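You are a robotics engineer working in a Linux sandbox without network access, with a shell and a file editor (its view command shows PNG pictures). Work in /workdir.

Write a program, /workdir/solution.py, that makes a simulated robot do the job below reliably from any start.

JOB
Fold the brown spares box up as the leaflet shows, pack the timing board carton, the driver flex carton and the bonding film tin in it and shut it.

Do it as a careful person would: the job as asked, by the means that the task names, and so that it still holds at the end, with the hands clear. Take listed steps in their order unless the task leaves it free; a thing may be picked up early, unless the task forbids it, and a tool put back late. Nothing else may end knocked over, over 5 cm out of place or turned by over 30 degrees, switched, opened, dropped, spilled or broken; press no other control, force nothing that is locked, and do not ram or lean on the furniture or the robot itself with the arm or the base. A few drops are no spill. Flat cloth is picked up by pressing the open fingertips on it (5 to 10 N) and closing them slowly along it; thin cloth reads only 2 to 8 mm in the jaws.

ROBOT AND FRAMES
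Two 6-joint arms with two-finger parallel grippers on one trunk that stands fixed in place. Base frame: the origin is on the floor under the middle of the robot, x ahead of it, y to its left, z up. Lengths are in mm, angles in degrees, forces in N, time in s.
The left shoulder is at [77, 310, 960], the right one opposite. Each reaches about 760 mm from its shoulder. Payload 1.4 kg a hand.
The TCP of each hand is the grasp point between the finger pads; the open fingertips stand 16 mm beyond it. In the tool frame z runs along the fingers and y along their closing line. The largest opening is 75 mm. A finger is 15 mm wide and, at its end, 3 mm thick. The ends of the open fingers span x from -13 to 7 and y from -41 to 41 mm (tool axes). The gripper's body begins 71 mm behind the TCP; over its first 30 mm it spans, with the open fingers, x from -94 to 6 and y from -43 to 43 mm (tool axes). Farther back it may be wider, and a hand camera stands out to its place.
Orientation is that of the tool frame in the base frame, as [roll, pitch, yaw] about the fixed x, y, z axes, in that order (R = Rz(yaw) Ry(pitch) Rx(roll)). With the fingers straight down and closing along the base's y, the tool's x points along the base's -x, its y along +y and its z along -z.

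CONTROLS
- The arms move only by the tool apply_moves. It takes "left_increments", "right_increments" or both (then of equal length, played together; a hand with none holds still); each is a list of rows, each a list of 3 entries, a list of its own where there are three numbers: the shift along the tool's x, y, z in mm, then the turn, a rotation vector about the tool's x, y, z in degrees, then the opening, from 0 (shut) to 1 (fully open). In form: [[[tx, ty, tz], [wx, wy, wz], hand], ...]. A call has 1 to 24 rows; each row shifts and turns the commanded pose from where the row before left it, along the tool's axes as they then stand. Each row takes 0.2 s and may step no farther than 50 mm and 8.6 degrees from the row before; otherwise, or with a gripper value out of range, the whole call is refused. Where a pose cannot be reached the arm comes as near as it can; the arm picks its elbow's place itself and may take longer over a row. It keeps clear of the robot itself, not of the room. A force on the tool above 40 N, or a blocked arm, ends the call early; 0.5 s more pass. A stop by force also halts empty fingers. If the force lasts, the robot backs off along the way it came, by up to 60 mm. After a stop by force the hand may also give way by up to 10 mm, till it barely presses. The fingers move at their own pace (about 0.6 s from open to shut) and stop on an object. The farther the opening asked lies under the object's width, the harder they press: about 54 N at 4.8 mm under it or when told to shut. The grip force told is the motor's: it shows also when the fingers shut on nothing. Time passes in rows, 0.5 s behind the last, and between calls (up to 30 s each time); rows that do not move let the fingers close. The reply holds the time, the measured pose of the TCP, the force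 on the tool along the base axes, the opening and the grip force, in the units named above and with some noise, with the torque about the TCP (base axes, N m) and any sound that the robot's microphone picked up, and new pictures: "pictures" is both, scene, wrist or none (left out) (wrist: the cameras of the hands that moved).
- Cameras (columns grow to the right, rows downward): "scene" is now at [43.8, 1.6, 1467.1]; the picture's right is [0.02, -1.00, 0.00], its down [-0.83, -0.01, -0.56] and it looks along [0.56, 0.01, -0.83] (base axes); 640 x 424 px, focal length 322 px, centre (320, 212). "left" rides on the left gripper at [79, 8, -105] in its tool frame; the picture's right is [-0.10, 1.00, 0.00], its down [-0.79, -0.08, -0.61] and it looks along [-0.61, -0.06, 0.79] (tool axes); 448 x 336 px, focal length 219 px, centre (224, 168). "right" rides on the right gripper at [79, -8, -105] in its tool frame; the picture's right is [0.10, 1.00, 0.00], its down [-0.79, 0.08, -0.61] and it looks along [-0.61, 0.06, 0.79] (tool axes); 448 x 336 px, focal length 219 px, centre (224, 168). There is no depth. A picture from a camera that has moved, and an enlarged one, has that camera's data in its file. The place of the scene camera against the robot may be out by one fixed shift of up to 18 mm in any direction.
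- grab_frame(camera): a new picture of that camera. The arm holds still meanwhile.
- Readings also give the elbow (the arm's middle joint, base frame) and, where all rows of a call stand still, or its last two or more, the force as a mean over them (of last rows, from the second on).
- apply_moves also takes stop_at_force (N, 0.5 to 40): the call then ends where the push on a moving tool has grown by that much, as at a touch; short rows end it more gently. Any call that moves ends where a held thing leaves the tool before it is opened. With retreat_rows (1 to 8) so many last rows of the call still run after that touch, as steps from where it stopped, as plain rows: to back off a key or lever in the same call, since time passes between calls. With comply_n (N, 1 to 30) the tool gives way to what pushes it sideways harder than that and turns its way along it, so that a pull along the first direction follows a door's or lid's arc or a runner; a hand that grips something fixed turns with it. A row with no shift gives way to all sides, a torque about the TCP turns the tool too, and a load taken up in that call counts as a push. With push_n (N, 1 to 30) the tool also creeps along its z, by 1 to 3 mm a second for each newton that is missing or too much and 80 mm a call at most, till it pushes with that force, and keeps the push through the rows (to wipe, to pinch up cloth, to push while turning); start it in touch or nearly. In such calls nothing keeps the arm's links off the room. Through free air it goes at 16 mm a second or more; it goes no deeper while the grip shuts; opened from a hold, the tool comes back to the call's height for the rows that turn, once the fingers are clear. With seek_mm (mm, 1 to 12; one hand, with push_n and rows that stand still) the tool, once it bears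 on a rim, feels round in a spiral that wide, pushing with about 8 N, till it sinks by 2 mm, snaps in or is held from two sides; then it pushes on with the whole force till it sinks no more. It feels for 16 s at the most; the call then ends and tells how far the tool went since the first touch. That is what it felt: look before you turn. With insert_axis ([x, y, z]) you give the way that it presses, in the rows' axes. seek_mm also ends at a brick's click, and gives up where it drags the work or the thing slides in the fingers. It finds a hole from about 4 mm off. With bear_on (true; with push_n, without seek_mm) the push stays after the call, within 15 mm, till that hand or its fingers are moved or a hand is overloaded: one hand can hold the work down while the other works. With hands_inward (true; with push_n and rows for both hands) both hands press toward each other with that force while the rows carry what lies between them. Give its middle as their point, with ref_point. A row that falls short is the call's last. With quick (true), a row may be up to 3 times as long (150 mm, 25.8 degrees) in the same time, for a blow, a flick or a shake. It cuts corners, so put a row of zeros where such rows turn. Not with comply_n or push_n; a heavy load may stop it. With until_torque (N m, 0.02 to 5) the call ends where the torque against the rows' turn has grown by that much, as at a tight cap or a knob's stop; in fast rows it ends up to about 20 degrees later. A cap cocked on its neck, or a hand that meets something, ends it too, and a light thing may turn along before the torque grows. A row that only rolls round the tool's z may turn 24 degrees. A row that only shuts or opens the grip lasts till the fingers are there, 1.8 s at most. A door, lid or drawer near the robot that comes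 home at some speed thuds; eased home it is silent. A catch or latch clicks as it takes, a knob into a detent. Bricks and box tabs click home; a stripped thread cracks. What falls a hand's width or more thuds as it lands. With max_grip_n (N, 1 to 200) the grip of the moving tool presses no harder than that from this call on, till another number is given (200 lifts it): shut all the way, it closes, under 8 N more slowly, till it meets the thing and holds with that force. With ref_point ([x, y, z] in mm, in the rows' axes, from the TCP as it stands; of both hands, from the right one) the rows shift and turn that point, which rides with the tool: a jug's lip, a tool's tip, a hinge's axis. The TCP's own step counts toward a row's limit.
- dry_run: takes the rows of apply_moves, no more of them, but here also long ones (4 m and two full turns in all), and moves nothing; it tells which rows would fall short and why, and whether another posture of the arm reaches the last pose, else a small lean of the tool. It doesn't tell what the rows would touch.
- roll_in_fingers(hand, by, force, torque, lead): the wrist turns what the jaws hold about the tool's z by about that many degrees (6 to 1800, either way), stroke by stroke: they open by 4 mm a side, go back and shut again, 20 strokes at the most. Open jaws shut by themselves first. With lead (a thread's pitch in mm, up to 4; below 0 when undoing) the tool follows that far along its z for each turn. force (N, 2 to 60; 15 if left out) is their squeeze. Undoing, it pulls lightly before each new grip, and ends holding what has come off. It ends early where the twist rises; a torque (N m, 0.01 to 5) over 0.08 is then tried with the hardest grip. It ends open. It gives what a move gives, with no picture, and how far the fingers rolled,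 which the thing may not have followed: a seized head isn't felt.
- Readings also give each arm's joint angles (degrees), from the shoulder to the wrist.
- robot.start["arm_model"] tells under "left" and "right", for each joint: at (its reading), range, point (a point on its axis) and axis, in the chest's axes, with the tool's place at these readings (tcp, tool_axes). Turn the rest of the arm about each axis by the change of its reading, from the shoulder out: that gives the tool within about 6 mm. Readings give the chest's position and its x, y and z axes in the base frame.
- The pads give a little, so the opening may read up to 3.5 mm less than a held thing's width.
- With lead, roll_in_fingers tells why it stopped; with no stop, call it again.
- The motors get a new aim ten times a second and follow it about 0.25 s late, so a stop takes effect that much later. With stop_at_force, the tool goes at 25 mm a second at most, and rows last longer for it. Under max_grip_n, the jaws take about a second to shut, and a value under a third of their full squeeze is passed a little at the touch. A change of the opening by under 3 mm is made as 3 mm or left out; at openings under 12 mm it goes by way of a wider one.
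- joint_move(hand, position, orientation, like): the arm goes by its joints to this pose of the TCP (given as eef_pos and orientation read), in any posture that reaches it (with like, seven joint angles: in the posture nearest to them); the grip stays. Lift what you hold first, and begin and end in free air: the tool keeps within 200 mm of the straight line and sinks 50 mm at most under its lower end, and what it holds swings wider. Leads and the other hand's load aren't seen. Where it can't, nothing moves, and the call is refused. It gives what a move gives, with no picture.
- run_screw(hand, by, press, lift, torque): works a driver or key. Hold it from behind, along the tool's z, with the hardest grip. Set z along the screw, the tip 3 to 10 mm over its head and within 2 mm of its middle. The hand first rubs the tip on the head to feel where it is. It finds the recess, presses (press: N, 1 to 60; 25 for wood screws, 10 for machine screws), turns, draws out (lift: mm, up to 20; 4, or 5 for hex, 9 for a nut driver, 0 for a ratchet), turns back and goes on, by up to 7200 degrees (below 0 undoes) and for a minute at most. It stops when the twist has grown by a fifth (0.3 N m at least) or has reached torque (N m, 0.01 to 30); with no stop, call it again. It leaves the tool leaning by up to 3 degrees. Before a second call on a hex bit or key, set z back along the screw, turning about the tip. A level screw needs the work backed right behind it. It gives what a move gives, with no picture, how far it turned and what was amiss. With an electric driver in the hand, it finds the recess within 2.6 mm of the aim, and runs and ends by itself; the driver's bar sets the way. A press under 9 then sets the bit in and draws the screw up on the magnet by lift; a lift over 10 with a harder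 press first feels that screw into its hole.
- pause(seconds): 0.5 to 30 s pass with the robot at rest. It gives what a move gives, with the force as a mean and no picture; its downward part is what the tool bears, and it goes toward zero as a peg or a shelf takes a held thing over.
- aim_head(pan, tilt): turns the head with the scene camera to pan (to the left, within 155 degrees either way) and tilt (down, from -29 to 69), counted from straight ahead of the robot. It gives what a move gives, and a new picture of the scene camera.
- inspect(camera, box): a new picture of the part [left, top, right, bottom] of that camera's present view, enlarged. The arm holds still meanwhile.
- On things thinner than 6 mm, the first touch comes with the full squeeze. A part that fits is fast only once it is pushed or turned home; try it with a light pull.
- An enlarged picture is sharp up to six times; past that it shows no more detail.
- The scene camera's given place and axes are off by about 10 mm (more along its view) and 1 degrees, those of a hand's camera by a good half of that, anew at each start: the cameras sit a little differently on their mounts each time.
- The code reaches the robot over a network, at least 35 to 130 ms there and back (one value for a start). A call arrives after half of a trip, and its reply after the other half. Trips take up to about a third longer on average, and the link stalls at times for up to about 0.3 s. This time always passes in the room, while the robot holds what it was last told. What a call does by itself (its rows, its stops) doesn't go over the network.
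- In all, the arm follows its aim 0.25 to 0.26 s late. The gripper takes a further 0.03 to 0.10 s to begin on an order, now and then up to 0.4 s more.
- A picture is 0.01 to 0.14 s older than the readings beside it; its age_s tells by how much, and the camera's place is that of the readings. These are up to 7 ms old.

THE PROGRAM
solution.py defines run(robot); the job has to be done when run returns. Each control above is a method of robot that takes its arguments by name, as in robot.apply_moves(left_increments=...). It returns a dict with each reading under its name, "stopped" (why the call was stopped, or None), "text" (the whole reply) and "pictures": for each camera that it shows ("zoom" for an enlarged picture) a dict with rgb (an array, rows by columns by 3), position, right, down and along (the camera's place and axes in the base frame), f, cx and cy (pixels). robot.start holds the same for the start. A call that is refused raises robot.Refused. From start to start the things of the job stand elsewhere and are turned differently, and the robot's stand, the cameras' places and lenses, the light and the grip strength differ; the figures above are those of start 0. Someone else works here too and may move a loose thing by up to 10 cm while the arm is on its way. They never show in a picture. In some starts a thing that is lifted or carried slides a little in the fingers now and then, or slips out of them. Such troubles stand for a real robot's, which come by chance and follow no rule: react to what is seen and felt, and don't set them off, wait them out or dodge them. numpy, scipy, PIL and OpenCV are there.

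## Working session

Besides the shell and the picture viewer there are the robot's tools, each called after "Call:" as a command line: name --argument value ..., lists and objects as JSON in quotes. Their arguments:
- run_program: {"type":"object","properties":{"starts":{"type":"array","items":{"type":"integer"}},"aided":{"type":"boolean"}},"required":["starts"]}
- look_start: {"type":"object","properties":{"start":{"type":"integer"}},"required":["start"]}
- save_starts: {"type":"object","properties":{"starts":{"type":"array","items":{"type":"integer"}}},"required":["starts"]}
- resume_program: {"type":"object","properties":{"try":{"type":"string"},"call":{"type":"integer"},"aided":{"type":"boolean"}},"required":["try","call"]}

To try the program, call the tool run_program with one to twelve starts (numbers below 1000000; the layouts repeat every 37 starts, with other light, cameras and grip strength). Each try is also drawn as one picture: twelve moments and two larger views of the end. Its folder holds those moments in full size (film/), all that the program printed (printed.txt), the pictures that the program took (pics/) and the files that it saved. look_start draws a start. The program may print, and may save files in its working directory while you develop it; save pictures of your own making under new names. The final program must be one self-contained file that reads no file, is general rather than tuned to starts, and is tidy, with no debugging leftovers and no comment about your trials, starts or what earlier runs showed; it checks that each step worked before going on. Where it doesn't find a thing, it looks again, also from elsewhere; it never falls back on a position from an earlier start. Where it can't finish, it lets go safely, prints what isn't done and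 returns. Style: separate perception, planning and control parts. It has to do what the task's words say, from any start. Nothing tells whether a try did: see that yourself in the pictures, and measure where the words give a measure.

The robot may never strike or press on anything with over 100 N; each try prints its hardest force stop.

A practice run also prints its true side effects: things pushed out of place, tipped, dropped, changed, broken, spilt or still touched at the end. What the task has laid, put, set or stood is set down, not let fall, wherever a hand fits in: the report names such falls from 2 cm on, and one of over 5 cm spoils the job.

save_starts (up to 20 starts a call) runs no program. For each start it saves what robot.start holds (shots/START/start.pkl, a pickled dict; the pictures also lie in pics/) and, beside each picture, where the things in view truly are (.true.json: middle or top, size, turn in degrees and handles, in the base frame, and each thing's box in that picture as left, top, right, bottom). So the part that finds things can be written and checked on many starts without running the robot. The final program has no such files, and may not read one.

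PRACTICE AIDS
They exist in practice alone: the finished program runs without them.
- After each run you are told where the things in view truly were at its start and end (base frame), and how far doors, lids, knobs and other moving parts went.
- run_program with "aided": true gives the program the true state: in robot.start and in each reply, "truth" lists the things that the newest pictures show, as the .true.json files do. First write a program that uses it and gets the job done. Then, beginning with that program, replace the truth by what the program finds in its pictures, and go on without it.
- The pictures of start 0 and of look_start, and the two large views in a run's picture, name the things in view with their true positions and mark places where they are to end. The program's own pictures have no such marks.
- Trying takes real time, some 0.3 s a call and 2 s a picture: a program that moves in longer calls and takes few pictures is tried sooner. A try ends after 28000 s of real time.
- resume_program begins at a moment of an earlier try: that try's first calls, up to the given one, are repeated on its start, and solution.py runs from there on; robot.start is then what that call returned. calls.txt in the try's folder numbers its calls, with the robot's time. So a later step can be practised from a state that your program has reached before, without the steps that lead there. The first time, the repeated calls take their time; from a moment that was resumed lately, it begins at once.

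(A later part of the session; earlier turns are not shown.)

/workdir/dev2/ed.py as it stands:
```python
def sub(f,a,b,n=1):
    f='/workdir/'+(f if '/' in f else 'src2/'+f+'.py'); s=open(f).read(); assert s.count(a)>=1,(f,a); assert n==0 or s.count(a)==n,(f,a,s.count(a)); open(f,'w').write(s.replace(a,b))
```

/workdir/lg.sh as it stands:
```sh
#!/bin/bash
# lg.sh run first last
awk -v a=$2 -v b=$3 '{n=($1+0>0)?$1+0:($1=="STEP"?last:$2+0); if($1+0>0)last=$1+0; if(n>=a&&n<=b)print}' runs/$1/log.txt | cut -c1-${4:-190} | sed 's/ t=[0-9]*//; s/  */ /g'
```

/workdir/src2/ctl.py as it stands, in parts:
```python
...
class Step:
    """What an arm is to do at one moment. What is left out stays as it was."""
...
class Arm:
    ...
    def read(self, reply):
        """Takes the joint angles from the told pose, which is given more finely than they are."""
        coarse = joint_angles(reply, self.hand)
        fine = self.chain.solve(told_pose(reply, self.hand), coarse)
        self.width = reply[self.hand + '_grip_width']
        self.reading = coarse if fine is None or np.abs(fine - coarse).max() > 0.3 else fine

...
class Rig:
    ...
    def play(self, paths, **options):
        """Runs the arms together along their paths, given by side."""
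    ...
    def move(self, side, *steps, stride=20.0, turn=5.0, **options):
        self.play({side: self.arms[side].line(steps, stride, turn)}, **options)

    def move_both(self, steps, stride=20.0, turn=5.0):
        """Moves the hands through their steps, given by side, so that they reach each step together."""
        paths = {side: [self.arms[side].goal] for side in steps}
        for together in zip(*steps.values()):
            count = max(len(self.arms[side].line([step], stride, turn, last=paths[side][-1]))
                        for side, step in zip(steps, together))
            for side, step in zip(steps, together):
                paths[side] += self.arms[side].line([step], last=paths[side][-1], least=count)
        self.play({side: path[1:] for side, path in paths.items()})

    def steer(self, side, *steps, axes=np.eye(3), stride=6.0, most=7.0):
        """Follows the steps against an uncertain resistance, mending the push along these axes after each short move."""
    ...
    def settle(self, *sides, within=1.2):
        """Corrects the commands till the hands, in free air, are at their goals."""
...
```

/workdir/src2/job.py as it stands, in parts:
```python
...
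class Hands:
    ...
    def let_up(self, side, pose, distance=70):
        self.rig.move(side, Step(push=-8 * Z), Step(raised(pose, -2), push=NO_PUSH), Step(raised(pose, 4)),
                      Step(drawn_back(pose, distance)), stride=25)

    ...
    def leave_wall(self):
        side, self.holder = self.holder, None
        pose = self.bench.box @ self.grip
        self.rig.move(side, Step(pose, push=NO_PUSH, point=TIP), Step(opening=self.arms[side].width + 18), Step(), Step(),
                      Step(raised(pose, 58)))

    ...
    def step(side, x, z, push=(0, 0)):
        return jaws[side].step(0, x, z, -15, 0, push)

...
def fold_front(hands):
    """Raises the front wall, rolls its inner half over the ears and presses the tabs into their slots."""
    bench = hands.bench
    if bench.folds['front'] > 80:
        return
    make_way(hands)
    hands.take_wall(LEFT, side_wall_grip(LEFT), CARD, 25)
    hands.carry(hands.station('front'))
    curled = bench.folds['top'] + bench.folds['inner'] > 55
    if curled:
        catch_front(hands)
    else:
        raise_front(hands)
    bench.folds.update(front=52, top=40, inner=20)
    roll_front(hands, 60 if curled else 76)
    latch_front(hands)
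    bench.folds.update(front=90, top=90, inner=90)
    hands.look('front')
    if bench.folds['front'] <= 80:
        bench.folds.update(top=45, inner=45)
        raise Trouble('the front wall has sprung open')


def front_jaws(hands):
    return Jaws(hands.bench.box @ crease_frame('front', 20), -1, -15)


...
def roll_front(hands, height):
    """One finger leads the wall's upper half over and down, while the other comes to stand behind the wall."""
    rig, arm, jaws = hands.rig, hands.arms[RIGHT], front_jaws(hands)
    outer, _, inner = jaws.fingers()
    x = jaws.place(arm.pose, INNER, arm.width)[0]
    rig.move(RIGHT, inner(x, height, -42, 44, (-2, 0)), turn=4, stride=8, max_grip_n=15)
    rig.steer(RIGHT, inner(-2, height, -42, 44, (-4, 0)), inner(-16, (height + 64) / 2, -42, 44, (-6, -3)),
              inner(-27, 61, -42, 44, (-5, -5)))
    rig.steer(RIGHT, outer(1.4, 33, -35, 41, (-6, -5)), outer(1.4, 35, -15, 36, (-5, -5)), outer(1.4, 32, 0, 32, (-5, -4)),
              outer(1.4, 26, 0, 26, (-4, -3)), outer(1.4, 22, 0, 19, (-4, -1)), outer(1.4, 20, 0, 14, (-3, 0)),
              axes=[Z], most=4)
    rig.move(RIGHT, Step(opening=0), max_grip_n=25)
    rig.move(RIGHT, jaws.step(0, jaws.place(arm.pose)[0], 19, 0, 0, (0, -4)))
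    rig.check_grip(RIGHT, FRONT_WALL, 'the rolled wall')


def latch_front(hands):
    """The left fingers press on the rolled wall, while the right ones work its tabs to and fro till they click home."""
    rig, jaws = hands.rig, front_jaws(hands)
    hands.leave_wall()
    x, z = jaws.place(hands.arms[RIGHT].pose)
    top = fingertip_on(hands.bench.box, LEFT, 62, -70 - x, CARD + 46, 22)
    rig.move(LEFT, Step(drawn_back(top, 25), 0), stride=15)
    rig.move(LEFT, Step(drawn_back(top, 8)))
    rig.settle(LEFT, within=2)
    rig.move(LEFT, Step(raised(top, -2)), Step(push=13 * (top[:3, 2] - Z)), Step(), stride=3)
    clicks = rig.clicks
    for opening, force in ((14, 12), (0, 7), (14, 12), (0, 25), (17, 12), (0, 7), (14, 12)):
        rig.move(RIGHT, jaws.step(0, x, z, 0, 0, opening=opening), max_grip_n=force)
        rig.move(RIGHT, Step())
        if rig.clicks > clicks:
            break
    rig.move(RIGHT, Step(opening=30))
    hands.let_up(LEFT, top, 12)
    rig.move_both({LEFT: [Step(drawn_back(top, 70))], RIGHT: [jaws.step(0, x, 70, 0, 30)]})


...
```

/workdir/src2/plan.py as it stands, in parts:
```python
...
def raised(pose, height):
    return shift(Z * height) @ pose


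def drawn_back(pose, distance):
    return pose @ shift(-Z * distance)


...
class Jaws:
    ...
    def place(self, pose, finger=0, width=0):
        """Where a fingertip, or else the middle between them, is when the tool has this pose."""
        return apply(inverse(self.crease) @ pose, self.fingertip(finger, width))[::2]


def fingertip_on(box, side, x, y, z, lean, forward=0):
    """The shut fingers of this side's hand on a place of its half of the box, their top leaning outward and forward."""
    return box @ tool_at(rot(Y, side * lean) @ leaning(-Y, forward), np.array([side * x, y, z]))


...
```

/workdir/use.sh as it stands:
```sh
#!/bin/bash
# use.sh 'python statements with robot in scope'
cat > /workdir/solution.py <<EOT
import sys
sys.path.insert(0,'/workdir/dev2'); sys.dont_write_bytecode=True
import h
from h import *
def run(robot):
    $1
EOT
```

```bash
cd /workdir; ./lg.sh 070_start0 260 290 150; echo; ./lg.sh 071_start15 254 275 150; echo; grep -n STEP runs/071_start15/log.txt | cut -c1-160 | tail -8
```

```text
260 squeeze_front:369 inner=89 (437,-11,-51) |r [23 -61 17] miss[3 2 -3] F[-1 5 0] w15.6
261 squeeze_front:370 (437,-11,-51) |r [23 -60 18] miss[3 4 3] F[-1 -0 -6] w15.6
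262 squeeze_front:371 front=90 top=69 inner=111 (437,-11,-51) |r [23 -62 18] miss[3 2 3] F[-4 -0 -9] w8.7
263 squeeze_front:372 (437,-11,-51) |r [23 -62 18] miss[3 2 3] F[-2 0 -7] w8.7
264 squeeze_front:376 (437,-11,-51) |r [23 -62 17] miss[3 2 2] F[-2 -1 -12] w8.7
265 leave_wall:68 (437,-11,-51) |l [-89 11 69] miss[-2 2 0] F[-0 -0 0] w20.5
266 latch_front:354 (437,-11,-51) |l [-72 -62 74] miss[-1 -0 2] F[-2 -0 1] w0.0
267 latch_front:355 (437,-11,-51) |l [-65 -62 59] miss[0 0 3] F[1 -0 -1] w0.0
268 latch_front:356 (437,-11,-51) |l [-66 -63 54] miss[-1 -1 -2] F[-0 -0 -0] w0.0
269 latch_front:356 back=-0 (437,-11,-51) |l [-65 -62 56] miss[-0 0 0] F[2 0 0] w0.0
270 latch_front:357 (437,-11,-51,tilt 1) |l [-59 -61 48] miss[3 1 1] F[5 2 -25] w0.0
271 latch_front:358 inner=108 (437,-11,-51) |r [17 -63 11] miss[-3 -1 -4] F[-0 0 -0] w29.7
272 latch_front:359 front=87 top=61 inner=91 (431,-17,-52) |l [-63 -63 64] miss[3 -1 4] F[-2 -0 0] w0.0
273 squeeze_front:369 front=89 inner=105 (444,-11,-52,tilt 2) |r [22 -52 19] miss[2 11 -1] F[-1 -4 2] w17.5
274 squeeze_front:370 top=65 inner=110 (444,-10,-52,tilt 2) |r [21 -54 16] miss[1 10 1] F[-0 -1 -0] w12.4
275 squeeze_front:370 (444,-10,-52,tilt 2) 
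276 squeeze_front:370 (444,-10,-52,tilt 2) 
277 squeeze_front:370 (437,-13,-52,tilt 2) |l [-68 -62 58] miss[-1 -0 -2] F[-0 0 -1] w0.0 |r [19 -63 15] miss[-1 1 0] F[1 0 -1] w12.2
278 squeeze_front:371 top=68 inner=112 (438,-14,-52,tilt 1) |r [20 -65 13] miss[-0 -1 -2] F[-0 1 0] w8.5
279 squeeze_front:372 (438,-14,-52,tilt 1) |r [20 -65 13] miss[-0 -1 -2] F[-0 1 -1] w8.5
280 squeeze_front:376 (438,-15,-51) |r [21 -66 10] miss[1 -2 -5] F[1 2 -5] w8.5
281 latch_front:354 (438,-15,-51) |l [-73 -67 72] miss[-1 -1 0] F[-2 -1 1] w0.0
282 latch_front:355 (438,-15,-51) |l [-69 -68 53] miss[-4 -2 -3] F[2 1 -0] w0.0
283 latch_front:356 (438,-15,-51) |l [-63 -65 56] miss[2 1 0] F[2 1 -0] w0.0
284 latch_front:356 (438,-15,-51) |l [-63 -65 56] miss[2 1 0] F[-1 -0 -0] w0.0
285 latch_front:356 (438,-15,-51) |l [-66 -66 55] miss[-1 0 -1] F[-2 -1 0] w0.0
286 latch_front:356 (438,-15,-51) |l [-66 -66 55] miss[-1 0 -1] F[0 0 1] w0.0
287 latch_front:357 (438,-16,-52) |l [-63 -65 48] miss[-1 1 1] F[7 0 -29] w0.0
288 latch_front:358 top=88 inner=91 (438,-16,-52) click, click |r [21 -67 12] miss[1 -1 -3] F[-1 -1 2] w29.4
289 latch_front:359 (439,-16,-51) |l [-66 -65 60] miss[1 1 0] F[-1 -1 1] w0.0
290 latch_front:362 (439,-16,-51) |l [-87 -66 115] miss[1 -0 1] F[-0 -1 2] w0.0 |r [20 -67 69] miss[-0 -1 -1] F[0 -1 2] w29.4

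254 latch_front:343 inner=71 (415,-42,-30) |r [26 -41 21] miss[6 4 -11] F[2 3 -2] w28.3
255 squeeze_front:366 inner=96 (415,-42,-30) |r [26 -60 19] miss[6 3 -1] F[-2 2 -3] w15.1
256 squeeze_front:367 inner=98 (415,-42,-30) |r [27 -62 17] miss[7 2 2] F[-1 -2 -3] w14.6
257 squeeze_front:368 top=69 inner=111 (415,-42,-31) |r [25 -63 17] miss[5 1 2] F[-3 -2 -5] w8.6
258 squeeze_front:369 (415,-42,-31) |r [26 -64 17] miss[6 0 2] F[-0 -0 -4] w8.6
259 squeeze_front:373 (415,-42,-31) |r [28 -65 16] miss[8 -1 1] F[-1 -0 -10] w8.6
260 leave_wall:65 (415,-42,-31) |l [-86 12 68] miss[-0 4 -0] F[0 -0 0] w20.5
261 latch_front:351 (415,-42,-31) |l [-73 -63 72] miss[-2 1 0] F[-1 0 1] w0.0
262 latch_front:352 (415,-42,-31) |l [-69 -64 54] miss[-4 1 -2] F[2 -1 -0] w0.0
263 latch_front:353 (415,-42,-31) |l [-65 -64 56] miss[0 0 -0] F[1 -1 -1] w0.0
264 latch_front:354 (415,-42,-31) |l [-61 -61 47] miss[1 4 -0] F[6 0 -26] w0.0
265 latch_front:355 front=88 top=83 inner=82 (415,-42,-31) |r [25 -68 16] miss[5 -3 1] F[-1 -1 -1] w29.6
266 latch_front:356 Ls=90 front=87 top=67 (413,-51,-33) |l [-65 -65 64] miss[1 -0 4] F[-1 0 0] w0.0
267 squeeze_front:366 front=89 inner=99 (419,-40,-32,tilt 1) |r [24 -57 19] miss[4 6 -1] F[1 2 0] w16.4
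268 squeeze_front:367 top=70 inner=102 (418,-40,-32) |r [24 -60 15] miss[4 4 0] F[-0 -1 -2] w13.7
269 squeeze_front:368 inner=111 (419,-39,-32) |r [24 -61 15] miss[4 3 0] F[2 0 -4] w8.6
270 squeeze_front:369 (419,-39,-32) |r [24 -61 15] miss[4 3 0] F[1 -0 -4] w8.6
271 squeeze_front:373 (419,-39,-32) |r [25 -60 14] miss[5 4 -1] F[-0 -1 -8] w8.6
272 latch_front:351 (419,-39,-32) |l [-71 -63 75] miss[1 -3 3] F[-0 1 -0] w0.0
273 latch_front:352 (419,-39,-32) |l [-67 -61 56] miss[-2 -2 0] F[2 -0 0] w0.0
274 latch_front:353 (419,-39,-32) |l [-65 -59 56] miss[0 1 -0] F[1 -0 0] w0.0
275 latch_front:354 (419,-39,-32,tilt 1) |l [-60 -55 47] miss[2 4 0] F[7 1 -26] w0.0

175:STEP 8 fold the right ears  call 201 t=346 (369,-18,-95) Lfe=-17 Ls=89 Lbe=-17 Rs=88 Rfe=87 Rbe=87
198:STEP 9 fold the left ears i call 225 t=423 (370,-16,-95) Lfe=87 Ls=90 Lbe=83 Rs=88 Rfe=87 Rbe=87
253:STEP 10 roll the front wall call 282 t=506 (419,-40,-32) Lfe=90 Ls=90 front=89 top=89 inner=90 Lbe=83 Rs=89 Rfe=90 Rbe=87
303:STEP 11 fold the back wall a call 336 t=643 (413,-30,-57) Lfe=90 Ls=89 front=89 top=87 inner=92 Lbe=84 Rs=89 Rfe=90 Rbe=90 back=29 Lw=90 Rw=89 flap=50
329:STEP 12 pack the timing boar call 362 t=680 (410,-27,-57) Lfe=90 Ls=89 front=89 top=87 inner=92 Lbe=83 Rs=89 Rfe=90 Rbe=90 back=29 Lw=90 Rw=89 flap=50
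352:STEP 13 pack the driver flex call 385 t=710 (409,-27,-57) Lfe=90 Ls=89 front=89 top=87 inner=92 Lbe=83 Rs=89 Rfe=90 Rbe=90 back=29 Lw=90 Rw=89 flap=50
373:STEP 14 pack the bonding fil call 406 t=738 (409,-27,-57) Lfe=90 Ls=89 front=89 top=87 inner=92 Lbe=83 Rs=89 Rfe=90 Rbe=90 back=29 Lw=90 Rw=89 flap=50
530:STEP 15 shut the box FAILED call 584 t=1028 (414,-27,0) Lfe=90 Ls=89 front=89 top=80 inner=99 Lbe=88 Rs=89 Rfe=90 Rbe=90 back=73 Lw=88 Rw=87 lid=59 flap=9
```

```bash
cd /workdir/dev2; python3 - <<'E'
from ed import sub
sub('job','''    rig.steer(RIGHT, outer(1.4, 33, -35, 41, (-6, -5)), outer(1.4, 35, -15, 36, (-5, -5)), outer(1.4, 32, 0, 32, (-5, -4)),
              outer(1.4, 26, 0, 26, (-4, -3)), outer(1.4, 22, 0, 19, (-4, -1)), outer(1.4, 20, 0, 14, (-3, 0)),
              axes=[Z], most=4)
''','''    rig.steer(RIGHT, outer(1.4, 33, -35, 41, (-6, -5)), outer(1.4, 35, -15, 37, (-5, -5)), outer(1.4, 30, 0, 34, (-4, -6)),
              outer(1.4, 19, 0, 31, (-3, -6)), axes=[Z], most=4)
    rig.move(RIGHT, *[outer(1.4, 19, 0, width, (-3, -width / 5)) for width in (28, 25, 22, 18, 14)])
''')
sub('job','''    roll_front(hands, 60 if curled else 76)
    latch_front(hands)
''','''    clicks = hands.rig.clicks
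    roll_front(hands, 60 if curled else 76)
    hands.leave_wall()
    for inset in (3, 6, 0):
        if hands.rig.clicks == clicks:
            latch_front(hands, inset)
    hands.rig.move(RIGHT, Step(opening=30, push=NO_PUSH), Step(), Step(raised(hands.arms[RIGHT].aim, 55)))
''')
s=open('../src2/job.py').read()
a=s.index('def latch_front'); b=s.index('# ====',a)
s=s[:a]+'''def latch_front(hands, inset):
    """The left fingers press on the rolled wall, while the right ones work its tabs to and fro till they click home."""
    rig, jaws, clicks = hands.rig, front_jaws(hands), hands.rig.clicks
    x, z = jaws.place(hands.arms[RIGHT].pose)
    top = fingertip_on(hands.bench.box, LEFT, 62, inset - 69 - x, CARD + 46, 22)
    rig.move(LEFT, Step(drawn_back(top, 25), 0), stride=15)
    rig.move(LEFT, Step(drawn_back(top, 8)))
    rig.settle(LEFT, within=2)
    down = top[:3, 2] - Z
    rig.move(LEFT, Step(raised(top, -2)), Step(push=13 * down), stride=3)
    for opening, squeeze, press in 2 * [(14, 12, 13), (14, 12, 2), (14, 12, 13), (0, 12, 8), (0, 35, 13)]:
        if rig.clicks == clicks:
            rig.move_both({LEFT: [Step(push=press * down), Step(), Step()],
                           RIGHT: [jaws.step(0, x, z, 0, 0, opening=opening), Step(), Step()]}, max_grip_n=squeeze)
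    hands.let_up(LEFT, top, 25)


'''+s[b:]
open('../src2/job.py','w').write(s)
sub('ctl','def move_both(self, steps, stride=20.0, turn=5.0):','def move_both(self, steps, stride=20.0, turn=5.0, **options):')
sub('ctl','self.play({side: path[1:] for side, path in paths.items()})','self.play({side: path[1:] for side, path in paths.items()}, **options)')
E
cd ..; grep -n "STEP 9" runs/071_start{2,7,6,17,15}/log.txt | cut -c1-120; ./use.sh 'H=begin(robot,"071_start2/s9"); job.TRIES=1; steps([10])'
```

```text
runs/071_start2/log.txt:236:STEP 9 fold the left ears i call 266 t=491 (355,4,-89) Ls=88 Lbe=87 Lfe=86 Rfe=86 Rs=87 Rbe=
runs/071_start7/log.txt:237:STEP 9 fold the left ears i call 273 t=501 (368,25,-95) Rbe=88 Rs=87 Lbe=84 Rfe=86 Ls=92 Lfe
runs/071_start6/log.txt:212:STEP 9 fold the left ears i call 243 t=470 (404,22,-91) Lfe=87 Ls=90 Lbe=84 Rfe=87 Rs=87 Rbe
runs/071_start17/log.txt:275:STEP 9 fold the left ears i call 316 t=588 (394,6,-92) Lbe=87 Ls=88 Rbe=87 Rs=88 Lfe=86 Rfe
runs/071_start15/log.txt:198:STEP 9 fold the left ears i call 225 t=423 (370,-16,-95) Lfe=87 Ls=90 Lbe=83 Rs=88 Rfe=87 R
```

Call:
resume_program --try "071_start2" --call 266 --aided true

```text
start 2: the program ran to its end; ended at 582 s after 68 calls; force stops 0; side effects: none; picture: runs/073_start2/film.png
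truly, at the start (base frame, mm): brown spares box middle [317.0, 114.0, 741.0], turned -81.0 degrees; timing board carton middle [360.0, 317.0, 749.0], turned -86.0 degrees; brown spares box inside top [319.0, 115.0, 743.0], turned -81.0 degrees; driver flex carton middle [253.0, -154.0, 749.0], turned -65.0 degrees; bonding film tin middle [406.0, -155.0, 749.0], turned -72.0 degrees; brown spares box left side middle [299.0, 222.0, 741.0], turned to 0.0 degrees (shut 90.0, open 0.0); brown spares box left back ear middle [389.0, 237.0, 741.0], turned to 0.0 degrees (shut 90.0, open 0.0); brown spares box left front ear middle [206.0, 206.0, 741.0], turned to -0.0 degrees (shut 90.0, open 0.0); brown spares box right front ear middle [242.0, -9.0, 741.0], turned to -0.0 degrees (shut 90.0, open 0.0); brown spares box back wall middle [407.0, 129.0, 741.0], turned to -0.0 degrees (shut 90.0, open 0.0); brown spares box right side middle [335.0, 7.0, 741.0], turned to 0.0 degrees (shut 90.0, open 0.0); brown spares box left lid wing middle [479.0, 242.0, 741.0], turned to 0.0 degrees (shut 90.0, open 0.0); brown spares box front wall middle [226.0, 99.0, 741.0], turned to -0.0 degrees (shut 90.0, open 0.0); brown spares box wall top middle [201.0, 95.0, 741.0], turned to -0.0 degrees (shut 90.0, open 0.0); brown spares box lid middle [493.0, 144.0, 741.0], turned to 0.0 degrees (shut 90.0, open 0.0); brown spares box inner wall middle [176.0, 91.0, 741.0], turned to 0.0 degrees (shut 90.0, open 0.0)
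truly, at the end (base frame, mm): brown spares box middle [417.0, -35.0, 742.0], turned -29.0 degrees; timing board carton middle [359.0, 358.0, 749.0], turned -86.0 degrees; brown spares box inside top [418.0, -34.0, 743.0], turned -29.0 degrees; driver flex carton middle [299.0, -322.0, 749.0], turned -65.0 degrees; bonding film tin middle [396.0, -300.0, 749.0], turned -72.0 degrees; brown spares box left lid wing middle [419.0, 171.0, 742.0], turned to 1.2 degrees (shut 90.0, open 0.0); brown spares box wall top middle [384.0, -93.0, 787.0], turned to 86.6 degrees (shut 90.0, open 0.0); brown spares box front wall middle [383.0, -96.0, 764.0], turned to 89.3 degrees (shut 90.0, open 0.0); brown spares box inner wall middle [386.0, -90.0, 765.0], turned to 92.5 degrees (shut 90.0, open 0.0); brown spares box lid flap middle [544.0, 191.0, 742.0], turned to 0.2 degrees (shut 90.0, open 0.0); brown spares box left front ear middle [334.0, -64.0, 764.0], turned to 89.6 degrees (shut 90.0, open 0.0)
truly, parts that move: brown spares box left side turns from 90 (shut) to 0 (open) degrees: 0 at the start, 0 to 92 on the way, 89 at the end; brown spares box left back ear turns from 90 (shut) to 0 (open) degrees: 0 at the start, 0 to 87.4 on the way, 87.4 at the end; brown spares box left front ear turns from 90 (shut) to 0 (open) degrees: -0 at the start, -0 to 90.1 on the way, 89.6 at the end; brown spares box right front ear turns from 90 (shut) to 0 (open) degrees: -0 at the start, -0 to 93.2 on the way, 89.6 at the end; brown spares box back wall turns from 90 (shut) to 0 (open) degrees: -0 at the start, -0.9 to 1.3 on the way, -0.2 at the end; brown spares box right side turns from 90 (shut) to 0 (open) degrees: 0 at the start, 0 to 89 on the way, 89 at the end; brown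 spares box left lid wing turns from 90 (shut) to 0 (open) degrees: 0 at the start, 0 to 1.3 on the way, 1.2 at the end; brown spares box front wall turns from 90 (shut) to 0 (open) degrees: -0 at the start, -0 to 90.7 on the way, 89.3 at the end
10 roll the front wall call 334 t=581 (417,-35,-29) Ls=89 Lbe=87 Lfe=90 Rfe=90 Rs=89 front=89 top=87 inner=92 Rbe=87
```

```bash
cd /workdir; ./lg.sh 073_start2 302 400 200; cat runs/073_start2/text.txt | grep -i -A3 "max_grip\|grip force" | tail -12
```

```text
302 roll_front:345 top=64 (415,-33,-29) |r [20 -53 44] miss[-0 2 -2] F[2 5 -2] w44.1
303 roll_front:345 Rfe=93 top=66 inner=13 (415,-33,-29) |r [20 -70 30] miss[0 0 -3] F[1 8 -4] w41.1
304 roll_front:345 (415,-33,-29) |r [20 -70 32] miss[-0 0 -1] F[1 7 -3] w41.1
305 roll_front:345 top=68 inner=16 (415,-33,-29) |r [20 -70 33] miss[-0 1 -0] F[2 7 -4] w41.1
306 roll_front:345 inner=21 (415,-33,-29) |r [20 -70 33] miss[-0 0 -1] F[0 8 -4] w38.7
307 roll_front:345 top=70 inner=24 (415,-33,-29) |r [20 -71 35] miss[-0 -0 0] F[3 7 -3] w38.1
308 roll_front:345 inner=26 (415,-33,-29) |r [20 -71 36] miss[-0 -0 1] F[2 7 -4] w38.1
309 roll_front:345 inner=31 (415,-33,-29) |r [20 -71 35] miss[-0 -1 2] F[2 8 -5] w35.7
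310 roll_front:345 top=72 inner=35 (415,-33,-29) |r [20 -71 36] miss[-0 -0 3] F[1 7 -6] w35.4
311 roll_front:345 inner=40 (415,-33,-29) |r [20 -70 36] miss[0 0 5] F[0 5 -7] w35.4
312 roll_front:345 inner=47 (415,-33,-29) |r [20 -70 34] miss[0 0 4] F[-1 3 -8] w35.4
313 roll_front:345 inner=67 (415,-33,-29) |r [20 -71 24] miss[0 -1 -1] F[-0 4 -8] w31.2
314 roll_front:345 inner=73 (415,-33,-29) |r [20 -70 17] miss[0 0 -2] F[0 2 -7] w31.2
315 roll_front:347 Rfe=90 inner=100 (415,-33,-29) |r [20 -70 15] miss[0 1 -4] F[-0 3 -3] w14.4
316 roll_front:348 top=70 inner=111 (415,-33,-29) |r [20 -73 16] miss[0 -2 -3] F[-1 1 -0] w8.7
317 roll_front:349 (415,-33,-29) |r [21 -67 15] miss[1 -1 -4] F[1 0 -2] w8.7
318 leave_wall:65 (415,-33,-29) |l [-88 6 69] miss[-1 -0 -0] F[1 1 1] w20.4
319 latch_front:358 (415,-33,-29) |l [-72 -62 72] miss[-1 2 1] F[-2 1 0] w0.0
320 latch_front:359 (415,-33,-29) |l [-69 -63 52] miss[-4 0 -4] F[1 0 -0] w0.0
321 latch_front:360 (415,-33,-29) |l [-65 -63 56] miss[0 0 -0] F[-1 -0 1] w0.0
322 latch_front:362 (416,-34,-29) |l [-65 -63 44] miss[-3 1 -3] F[5 1 -24] w0.0
323 latch_front:365 inner=108 (416,-34,-29) |l [-65 -63 44] miss[-3 1 -3] F[4 1 -25] w0.0 |r [20 -68 15] miss[0 -1 -1] F[1 -0 -0] w13.5
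324 latch_front:365 (416,-34,-29) |l [-62 -63 48] miss[-0 1 1] F[3 0 -6] w0.0 |r [20 -68 14] miss[0 -1 -1] F[-0 -1 -1] w13.8
325 latch_front:365 Ls=89 inner=104 (416,-34,-29) |l [-63 -64 45] miss[-1 0 -2] F[5 0 -25] w0.0 |r [21 -66 14] miss[1 0 -1] F[-0 -1 -1] w13.8
326 latch_front:365 top=74 inner=106 (416,-35,-30) |l [-60 -64 49] miss[2 -0 2] F[6 0 -17] w0.0 |r [21 -67 14] miss[1 -1 -1] F[0 -1 -2] w9.3
327 latch_front:365 (416,-35,-30) |l [-62 -64 45] miss[0 -0 -2] F[6 -0 -24] w0.0 |r [21 -67 14] miss[1 -1 -1] F[0 0 -2] w8.7
328 latch_front:365 Rs=89 top=86 inner=92 (416,-35,-30) click, click |l [-61 -63 44] miss[1 1 -3] F[5 -0 -23] w0.0 |r [20 -67 14] miss[0 -1 -1] F[0 1 -1] w13.8
329 latch_front:367 (417,-35,-29) |l [-66 -62 76] miss[5 2 4] F[-2 -1 0] w0.0
330 fold_front:293 (417,-35,-29) |r [19 -70 69] miss[-1 -3 -1] F[-1 -0 2] w29.7
331 fold_front:295 (417,-35,-29) |l [-342 329 201] miss[20 -6 -3] F[-1 0 1] w0.0 |r [67 -435 206] miss[-2 -2 2] F[-2 -0 0] w29.7
332 fold_front:295 (417,-35,-29) |l [-361 335 206] miss[0 1 2] F[0 -0 1] w0.0 |r [67 -435 206] miss[-2 -2 2] F[-1 -0 -0] w29.7
 LOOK 334 fold_front:295 share 0.88 [-4. 2.3] -0.5 front 89/89
STEP 10 roll the front wall call 334 (417,-35,-29) Ls=89 Lbe=87 Lfe=90 Rfe=90 Rs=89 front=89 top=87 inner=92 Rbe=87
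```

```bash
cd /workdir; ./lg.sh 071_start15 406 470 215
```

```text
 ITEM 406 find_item:473 bonding film tin True [8.8 8.4] -3.5 z 752.0 0
407 take_wall:55 (409,-27,-57) |r [-0 -66 63] miss[-0 -0 -3] F[-1 2 -1] w40.6
409 take_wall:56 (409,-27,-57) |r [1 -66 48] miss[1 -0 -3] F[-0 -0 0] w28.6
410 take_wall:57 (409,-27,-57) |r [-0 -66 49] miss[-0 -1 -2] F[-1 -1 0] w28.6
411 take_wall:58 (409,-27,-57) |r [-1 -67 7] miss[-1 -1 -2] F[0 -0 0] w28.6
412 take_wall:59 (409,-27,-57) |r [-1 -66 6] miss[-1 -1 -3] F[-1 0 -3] w8.5
413 carry:78 inner=94 (416,-70,-1) |r [96 -56 8] miss[5 1 -3] F[0 0 -0] w8.5
414 carry:79 (416,-70,-1) |r [95 -55 9] miss[4 1 -2] F[-1 -2 2] w8.5
415 carry:79 (412,-69,-1,tilt 1) |r [92 -58 10] miss[1 -2 -1] F[-1 -1 1] w8.5
416 carry:79 (412,-69,-1,tilt 1) |r [91 -59 10] miss[0 -2 -1] F[-2 -1 2] w8.5
417 carry:79 (410,-69,-1,tilt 1) |r [90 -60 11] miss[-1 -4 0] F[0 1 2] w8.5
 LOOK 419 carry:81 share 0.76 [8. 9.2] 1.0 back 26/28 lid 2/-0 flap 51/50
420 swing_lid_over:606 (410,-69,-1,tilt 1) |l [-4 248 44] miss[-4 -0 -1] F[2 0 -1] w0.0
421 swing_lid_over:608 (411,-69,-1,tilt 1) |l [-3 168 36] miss[-3 2 -2] F[-1 1 -1] w0.0
422 swing_lid_over:609 Lbe=90 back=91 lid=16 (409,-73,-1,tilt 2) |l [-4 53 96] miss[-4 -1 -4] F[0 -3 -1] w0.0
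423 swing_lid_over:612 lid=17 (409,-73,-1,tilt 2) |l [-6 50 96] miss[-6 -4 -3] F[1 -2 -2] w64.7
424 swing_lid_over:614 top=84 (411,-69,0) |r [-1 -72 34] miss[-1 -1 -2] F[1 3 -1] w25.0
425 swing_lid_over:615 lid=52 (411,-69,-1) |l [-3 28 77] miss[-3 0 -6] F[0 -1 -0] w61.7 |r [-0 -72 33] miss[-0 -2 -3] F[1 1 -1] w25.0
426 swing_lid_over:617 (411,-69,-1) |r [-2 -105 53] miss[-2 -1 -2] F[1 -0 0] w24.8
427 tuck_flap:623 lid=61 (411,-72,-1) |l [-4 22 69] miss[-4 1 -4] F[4 -2 -4] w61.8 |r [-1 -112 120] miss[-1 -3 -0] F[1 1 2] w21.8
 LOOK 429 tuck_flap:625 share 0.79 [5.7 8.4] 1.7 lid 62/61 flap 50/50
430 tuck_flap:629 (411,-72,-1) |r [-1 -75 115] miss[-1 -1 -1] F[3 1 -0] w21.8
431 tuck_flap:630 (411,-72,-1) |r [-0 -75 114] miss[-0 -1 -2] F[1 -0 -0] w21.8
432 tuck_flap:630 (411,-72,-1) |r [2 -73 117] miss[2 0 1] F[-0 1 1] w21.8
433 tuck_flap:633 lid=85 flap=46 (411,-66,1) |l [-5 44 42] miss[-6 3 -10] F[2 -7 -5] w58.8 |r [3 -47 57] miss[4 5 9] F[-2 9 -6] w22.4
434 tuck_flap:635 (411,-66,1) |l [-4 39 45] miss[-6 3 -5] F[2 -7 -9] w58.6
435 tuck_flap:641 flap=41 (411,-66,1) |l [-4 21 50] miss[-5 2 -6] F[1 -2 -4] w58.7 |r [-1 -57 81] miss[-1 -0 -1] F[2 1 0] w15.8
436 press_lid:651 lid=88 flap=13 (411,-66,1) |r [-0 -58 49] miss[-0 -1 2] F[-1 -0 -12] w16.0
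437 press_lid:654 (411,-66,1) |l [-13 29 108] miss[-0 2 1] F[-0 2 0] w58.7
438 press_lid:655 Lbe=88 back=74 lid=60 flap=36 (411,-66,1) |r [1 -90 100] miss[1 -1 -0] F[-2 0 1] w15.8
439 shut_box:588 (411,-66,1) |l [-150 509 205] miss[0 4 1] F[-1 -1 -0] w58.7 |r [-162 -375 205] miss[-0 -0 1] F[-1 0 -0] w15.8
 LOOK 441 shut_box:588 share 0.83 [6.8 8.2] 0.7 back 51/74 lid 49/60 flap 60/36
 LOOK 443 attempt:686 share 0.79 [6.8 8.3] 0.7 back 51/74 lid 49/60 flap 58/36
444 take_wall:55 Lbe=86 back=52 lid=51 (411,-66,1) |r [0 -68 65] miss[0 -2 -1] F[-1 1 0] w38.8
446 take_wall:56 (411,-66,1) |r [-1 -68 50] miss[-1 -2 -1] F[-0 -0 0] w28.8
447 take_wall:57 (411,-66,1) |r [-1 -67 50] miss[-1 -1 -1] F[1 1 0] w28.8
448 take_wall:58 (411,-66,1) |r [-0 -66 7] miss[-0 -0 -2] F[-1 -0 -2] w28.8
449 take_wall:59 inner=96 (411,-66,1) |r [-0 -66 7] miss[-0 -1 -2] F[-0 0 -2] w8.5
450 carry:78 (412,-66,0) |r [-0 -67 9] miss[-0 1 -2] F[-0 -0 2] w8.5
451 carry:79 (412,-68,-1) |r [-0 -69 9] miss[-1 -1 -2] F[-0 -1 1] w8.5
452 carry:79 (413,-68,-1) |r [-1 -69 9] miss[-1 -1 -2] F[-0 -0 2] w8.5
453 carry:79 (414,-69,-1,tilt 1) |r [1 -69 10] miss[1 -1 -1] F[-2 -1 2] w8.5
454 carry:79 (415,-69,-1,tilt 1) |r [1 -69 11] miss[1 -1 0] F[-2 -1 2] w8.5
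 LOOK 456 carry:81 share 0.93 [7. 8.2] 0.6 back 50/51 lid 52/51 flap 35/36
457 swing_lid_over:606 (415,-69,-1,tilt 1) |l [-3 178 89] miss[-3 -0 -1] F[0 -0 -1] w0.0
458 swing_lid_over:608 (415,-69,-2,tilt 1) |l [-3 98 93] miss[-3 1 -3] F[3 -2 0] w0.0
459 swing_lid_over:609 Lbe=88 back=72 lid=60 (417,-79,-2,tilt 2) |l [-2 41 85] miss[-2 14 3] F[1 -8 -11] w0.0
460 swing_lid_over:612 flap=38 (418,-86,-2,tilt 2) |l [-0 35 84] miss[-0 8 3] F[0 -8 -8] w62.2
461 swing_lid_over:614 top=82 back=88 flap=23 (416,-64,-1) |r [-2 -67 38] miss[-2 3 2] F[1 1 -1] w25.0
462 swing_lid_over:615 (416,-64,-1) |l [-3 32 75] miss[-3 6 -6] F[-1 -1 -3] w62.3 |r [-2 -68 36] miss[-2 2 -0] F[0 1 -0] w24.8
463 swing_lid_over:617 back=85 lid=62 (416,-67,-1) |r [-0 -106 56] miss[-0 -2 1] F[2 -1 -1] w24.7
464 tuck_flap:623 lid=77 (414,-70,-1) |l [-6 23 62] miss[-6 2 -12] F[1 -1 -1] w62.2 |r [-1 -109 119] miss[-1 -0 -1] F[-0 -0 2] w21.7
 LOOK 466 tuck_flap:625 share 0.65 [ 6. 12.7] 1.6 lid 73/77 flap 24/23
467 tuck_flap:629 (414,-70,-1) |r [-3 -85 99] miss[-3 -1 -1] F[0 1 0] w21.7
468 tuck_flap:630 (414,-70,-1) |r [-2 -84 98] miss[-2 -0 -2] F[-0 1 -1] w21.7
469 tuck_flap:630 (414,-70,-1) |r [-1 -83 100] miss[-1 1 -1] F[0 -0 1] w21.7
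470 tuck_flap:633 back=87 lid=91 flap=8 (413,-70,0) |l [-8 35 39] miss[-11 1 -13] F[1 -6 -3] w59.5 |r [1 -40 62] miss[1 12 14] F[1 7 -7] w22.1
```

```bash
cd /workdir; for r in 069_start12 070_start0 070_start18; do echo == $r; grep -E "swing_lid|tuck_flap|press_lid|shut_box" runs/$r/log.txt | sed 's/ t=[0-9]*//; s/  */ /g' | sed -n 4,19p | cut -c1-190; done; ls runs/071_start15 | tr '\n' ' '
```

```text
== 069_start12
401 swing_lid_over:615 (424,-59,0,tilt 1) |l [-2 52 96] miss[-2 -2 -3] F[-0 -1 -2] w64.5
402 swing_lid_over:617 top=86 (424,-56,0) |r [-3 -70 34] miss[-3 0 -2] F[-1 3 0] w24.9
403 swing_lid_over:618 lid=52 (424,-56,0) |l [-1 29 77] miss[-1 1 -5] F[-0 -2 -2] w61.5 |r [-3 -70 34] miss[-3 0 -2] F[1 2 -0] w24.9
404 swing_lid_over:620 (424,-56,0) |r [-1 -102 55] miss[-1 2 0] F[3 -0 -1] w24.9
405 tuck_flap:626 lid=62 (424,-59,0) |l [-2 22 69] miss[-2 0 -4] F[-0 -2 -4] w61.5 |r [-0 -109 118] miss[-0 0 -2] F[-1 -0 0] w21.9
 LOOK 407 tuck_flap:628 share 0.84 [-3.8 -6.1] -1.0 lid 63/62 flap 49/49
408 tuck_flap:632 (424,-59,0) |r [0 -75 116] miss[0 -1 1] F[-1 -1 -0] w21.9
409 tuck_flap:636 back=86 lid=85 flap=117 (423,-57,0) |l [-4 42 44] miss[-3 2 -7] F[2 -8 -4] w58.5 |r [1 -50 47] miss[1 2 -1] F[0 7 1] w21.3
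410 tuck_flap:638 (423,-57,0) |l [-4 38 48] miss[-3 3 -3] F[2 -7 -10] w58.2
 LOOK 412 tuck_flap:640 share 0.80 [-3.1 -6.1] -0.9 lid 85/85
413 tuck_flap:646 lid=95 flap=84 (421,-56,0) |l [-5 19 42] miss[-4 3 -13] F[2 -0 -2] w58.5 |r [1 -61 80] miss[1 1 0] F[2 0 -2] w7.5
414 press_lid:656 (421,-56,0) |r [-2 -64 46] miss[-2 -4 -1] F[-1 1 -12] w7.2
415 press_lid:659 (421,-56,0) |l [-13 28 107] miss[-1 1 0] F[-2 0 0] w58.5
416 press_lid:660 (421,-56,0) |r [-0 -90 100] miss[-0 -1 0] F[0 -1 -1] w7.5
417 shut_box:591 (421,-56,0) |l [-169 503 204] miss[-1 2 0] F[-2 -0 -1] w58.5 |r [-156 -379 206] miss[-2 0 2] F[-0 0 0] w7.5
 LOOK 419 shut_box:591 share 0.59 [-3.4 -3.5] -0.8 lid 90/95
== 070_start0
433 swing_lid_over:615 (423,-71,0,tilt 1) |l [-4 51 95] miss[-4 -3 -4] F[0 -1 -2] w63.7
434 swing_lid_over:617 top=86 lid=17 (423,-63,-2,tilt 1) |r [-2 -71 29] miss[-2 -0 -7] F[1 3 1] w25.1
435 swing_lid_over:618 lid=54 (423,-62,-2) |l [-4 31 75] miss[-4 3 -8] F[2 -2 -0] w63.7 |r [-2 -70 31] miss[-2 0 -5] F[-0 2 -0] w25.1
436 swing_lid_over:620 (423,-63,-2) |r [-2 -103 54] miss[-2 1 -1] F[2 -0 -1] w24.8
437 tuck_flap:626 lid=60 (422,-69,-2) |l [-5 21 70] miss[-5 -0 -3] F[1 -1 -2] w61.0 |r [-1 -109 119] miss[-1 -0 -1] F[-1 -0 1] w21.9
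 LOOK 439 tuck_flap:628 share 0.61 [-2.9 2.9] 0.2 lid 60/60 flap 50/51
440 tuck_flap:632 (422,-69,-2) |r [-1 -71 120] miss[-1 0 -1] F[-1 -1 0] w21.9
441 tuck_flap:636 back=86 lid=85 flap=114 (423,-65,-2) |l [-5 43 45] miss[-5 -0 -6] F[2 -6 -4] w61.0 |r [-1 -49 47] miss[-1 3 -1] F[-1 7 -0] w21.4
442 tuck_flap:638 lid=88 (423,-65,-2) |l [-5 38 46] miss[-5 -1 -4] F[1 -6 -8] w58.9
 LOOK 444 tuck_flap:640 share 0.29 [-3.9 -1.1] 0.2 lid 81/88
452 shut_box:588 (416,-32,-1) |r [-3 -55 80] miss[-3 2 -2] F[-1 -1 -1] w15.9
454 press_lid:656 lid=92 flap=88 (416,-31,-1) |r [-4 -54 48] miss[-4 3 1] F[-1 0 -14] w15.9
455 press_lid:660 (416,-31,-1) |r [-1 -88 98] miss[-1 1 -2] F[0 0 0] w15.9
456 shut_box:591 (416,-31,-1) |r [-150 -413 204] miss[-3 1 0] F[-1 0 -0] w15.9
 LOOK 458 shut_box:591 share 0.45 [-3.9 2.8] 0.3 lid 92/92
 LOOK 460 shut_box:591 share 0.53 [-6.7 5. ] -179.3 lid 86/92
== 070_start18
452 swing_lid_over:615 (429,-60,0,tilt 1) |l [-2 51 96] miss[-2 -3 -3] F[1 -2 -1] w64.5
453 swing_lid_over:617 top=86 lid=18 (430,-55,0,tilt 1) |r [-1 -70 34] miss[-1 0 -2] F[1 3 -1] w24.8
454 swing_lid_over:618 lid=55 (430,-55,0) |l [-2 29 77] miss[-2 1 -6] F[-1 -2 -1] w61.7 |r [-1 -70 33] miss[-1 0 -3] F[3 2 -1] w24.8
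455 swing_lid_over:620 (430,-55,0) |r [-0 -104 53] miss[-0 0 -2] F[2 -0 0] w24.8
456 tuck_flap:626 lid=63 (430,-60,0) |l [-3 21 69] miss[-3 0 -4] F[2 -1 -3] w61.7 |r [-1 -110 119] miss[-1 -1 -1] F[-0 -0 1] w21.7
 LOOK 458 tuck_flap:628 share 0.84 [-9.1 -5.3] -0.2 lid 64/63 flap 51/51
459 tuck_flap:632 (430,-60,0) |r [-2 -76 109] miss[-2 -0 -2] F[0 0 -1] w21.7
460 tuck_flap:633 (430,-60,0) |r [-1 -75 109] miss[-1 0 -3] F[-2 -0 0] w21.7
461 tuck_flap:633 (430,-60,0) |r [-2 -75 109] miss[-2 0 -2] F[-2 -0 -0] w21.7
462 tuck_flap:633 (430,-60,0) |r [-1 -76 111] miss[-1 -1 -1] F[1 0 2] w21.7
463 tuck_flap:636 back=86 lid=86 flap=116 (429,-58,0) |l [-4 40 46] miss[-3 -1 -6] F[3 -7 -5] w58.3 |r [1 -51 45] miss[1 1 -3] F[-1 7 1] w21.1
464 tuck_flap:638 (429,-58,0) |l [-4 36 49] miss[-3 -0 -1] F[1 -7 -10] w58.3
 LOOK 466 tuck_flap:640 share 0.73 [-8.4 -6. ] -0.7 lid 85/86
467 tuck_flap:646 lid=88 flap=90 (429,-58,0) |l [-3 18 53] miss[-2 1 -3] F[1 -2 -3] w58.6 |r [-0 -58 81] miss[-1 0 -1] F[0 1 -0] w15.8
468 press_lid:656 lid=92 flap=88 (429,-58,0) |r [0 -58 48] miss[0 -1 1] F[-1 0 -13] w15.8
469 press_lid:659 (429,-58,0) |l [-13 29 104] miss[-0 2 -3] F[-1 0 1] w58.6
calls.txt film film.png fit_007.jpg fit_007.pkl fit_033.jpg fit_033.pkl fit_060.jpg fit_060.pkl fit_083.jpg fit_083.pkl fit_107.jpg fit_107.pkl fit_114.jpg fit_114.pkl fit_133.jpg fit_133.pkl fit_153.jpg fit_153.pkl fit_175.jpg fit_175.pkl fit_201.jpg fit_201.pkl fit_225.jpg fit_225.pkl fit_238.jpg fit_238.pkl fit_282.jpg fit_282.pkl fit_295.jpg fit_295.pkl fit_306.jpg fit_306.pkl fit_332.jpg fit_332.pkl fit_336.jpg fit_336.pkl fit_361.jpg fit_361.pkl fit_384.jpg fit_384.pkl fit_405.jpg fit_405.pkl fit_419.jpg fit_419.pkl fit_429.jpg fit_429.pkl fit_441.jpg fit_441.pkl fit_443.jpg fit_443.pkl fit_456.jpg fit_456.pkl fit_466.jpg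 fit_466.pkl fit_475.jpg fit_475.pkl fit_486.jpg fit_486.pkl fit_488.jpg fit_488.pkl fit_500.jpg fit_500.pkl fit_510.jpg fit_510.pkl fit_518.jpg fit_518.pkl fit_526.jpg fit_526.pkl fit_539.jpg fit_539.pkl fit_550.jpg fit_550.pkl fit_560.jpg fit_560.pkl fit_567.jpg fit_567.pkl fit_575.jpg fit_575.pkl item_061.pkl item_062.pkl item_063.pkl item_066.pkl item_084.pkl item_087.pkl item_108.pkl item_226.pkl item_283.pkl item_337.pkl item_339.pkl item_362.pkl item_363.pkl item_365.pkl item_385.pkl item_386.pkl item_388.pkl item_406.pkl log.txt pics printed.txt s0.pkl s1.pkl s10.pkl s11.pkl s12.pkl s13.pkl s14.pkl s15.pkl s2.pkl s3.pkl s4.pkl s5.pkl s6.pkl s7.pkl s8.pkl s9.pkl solution.py text.txt 
```

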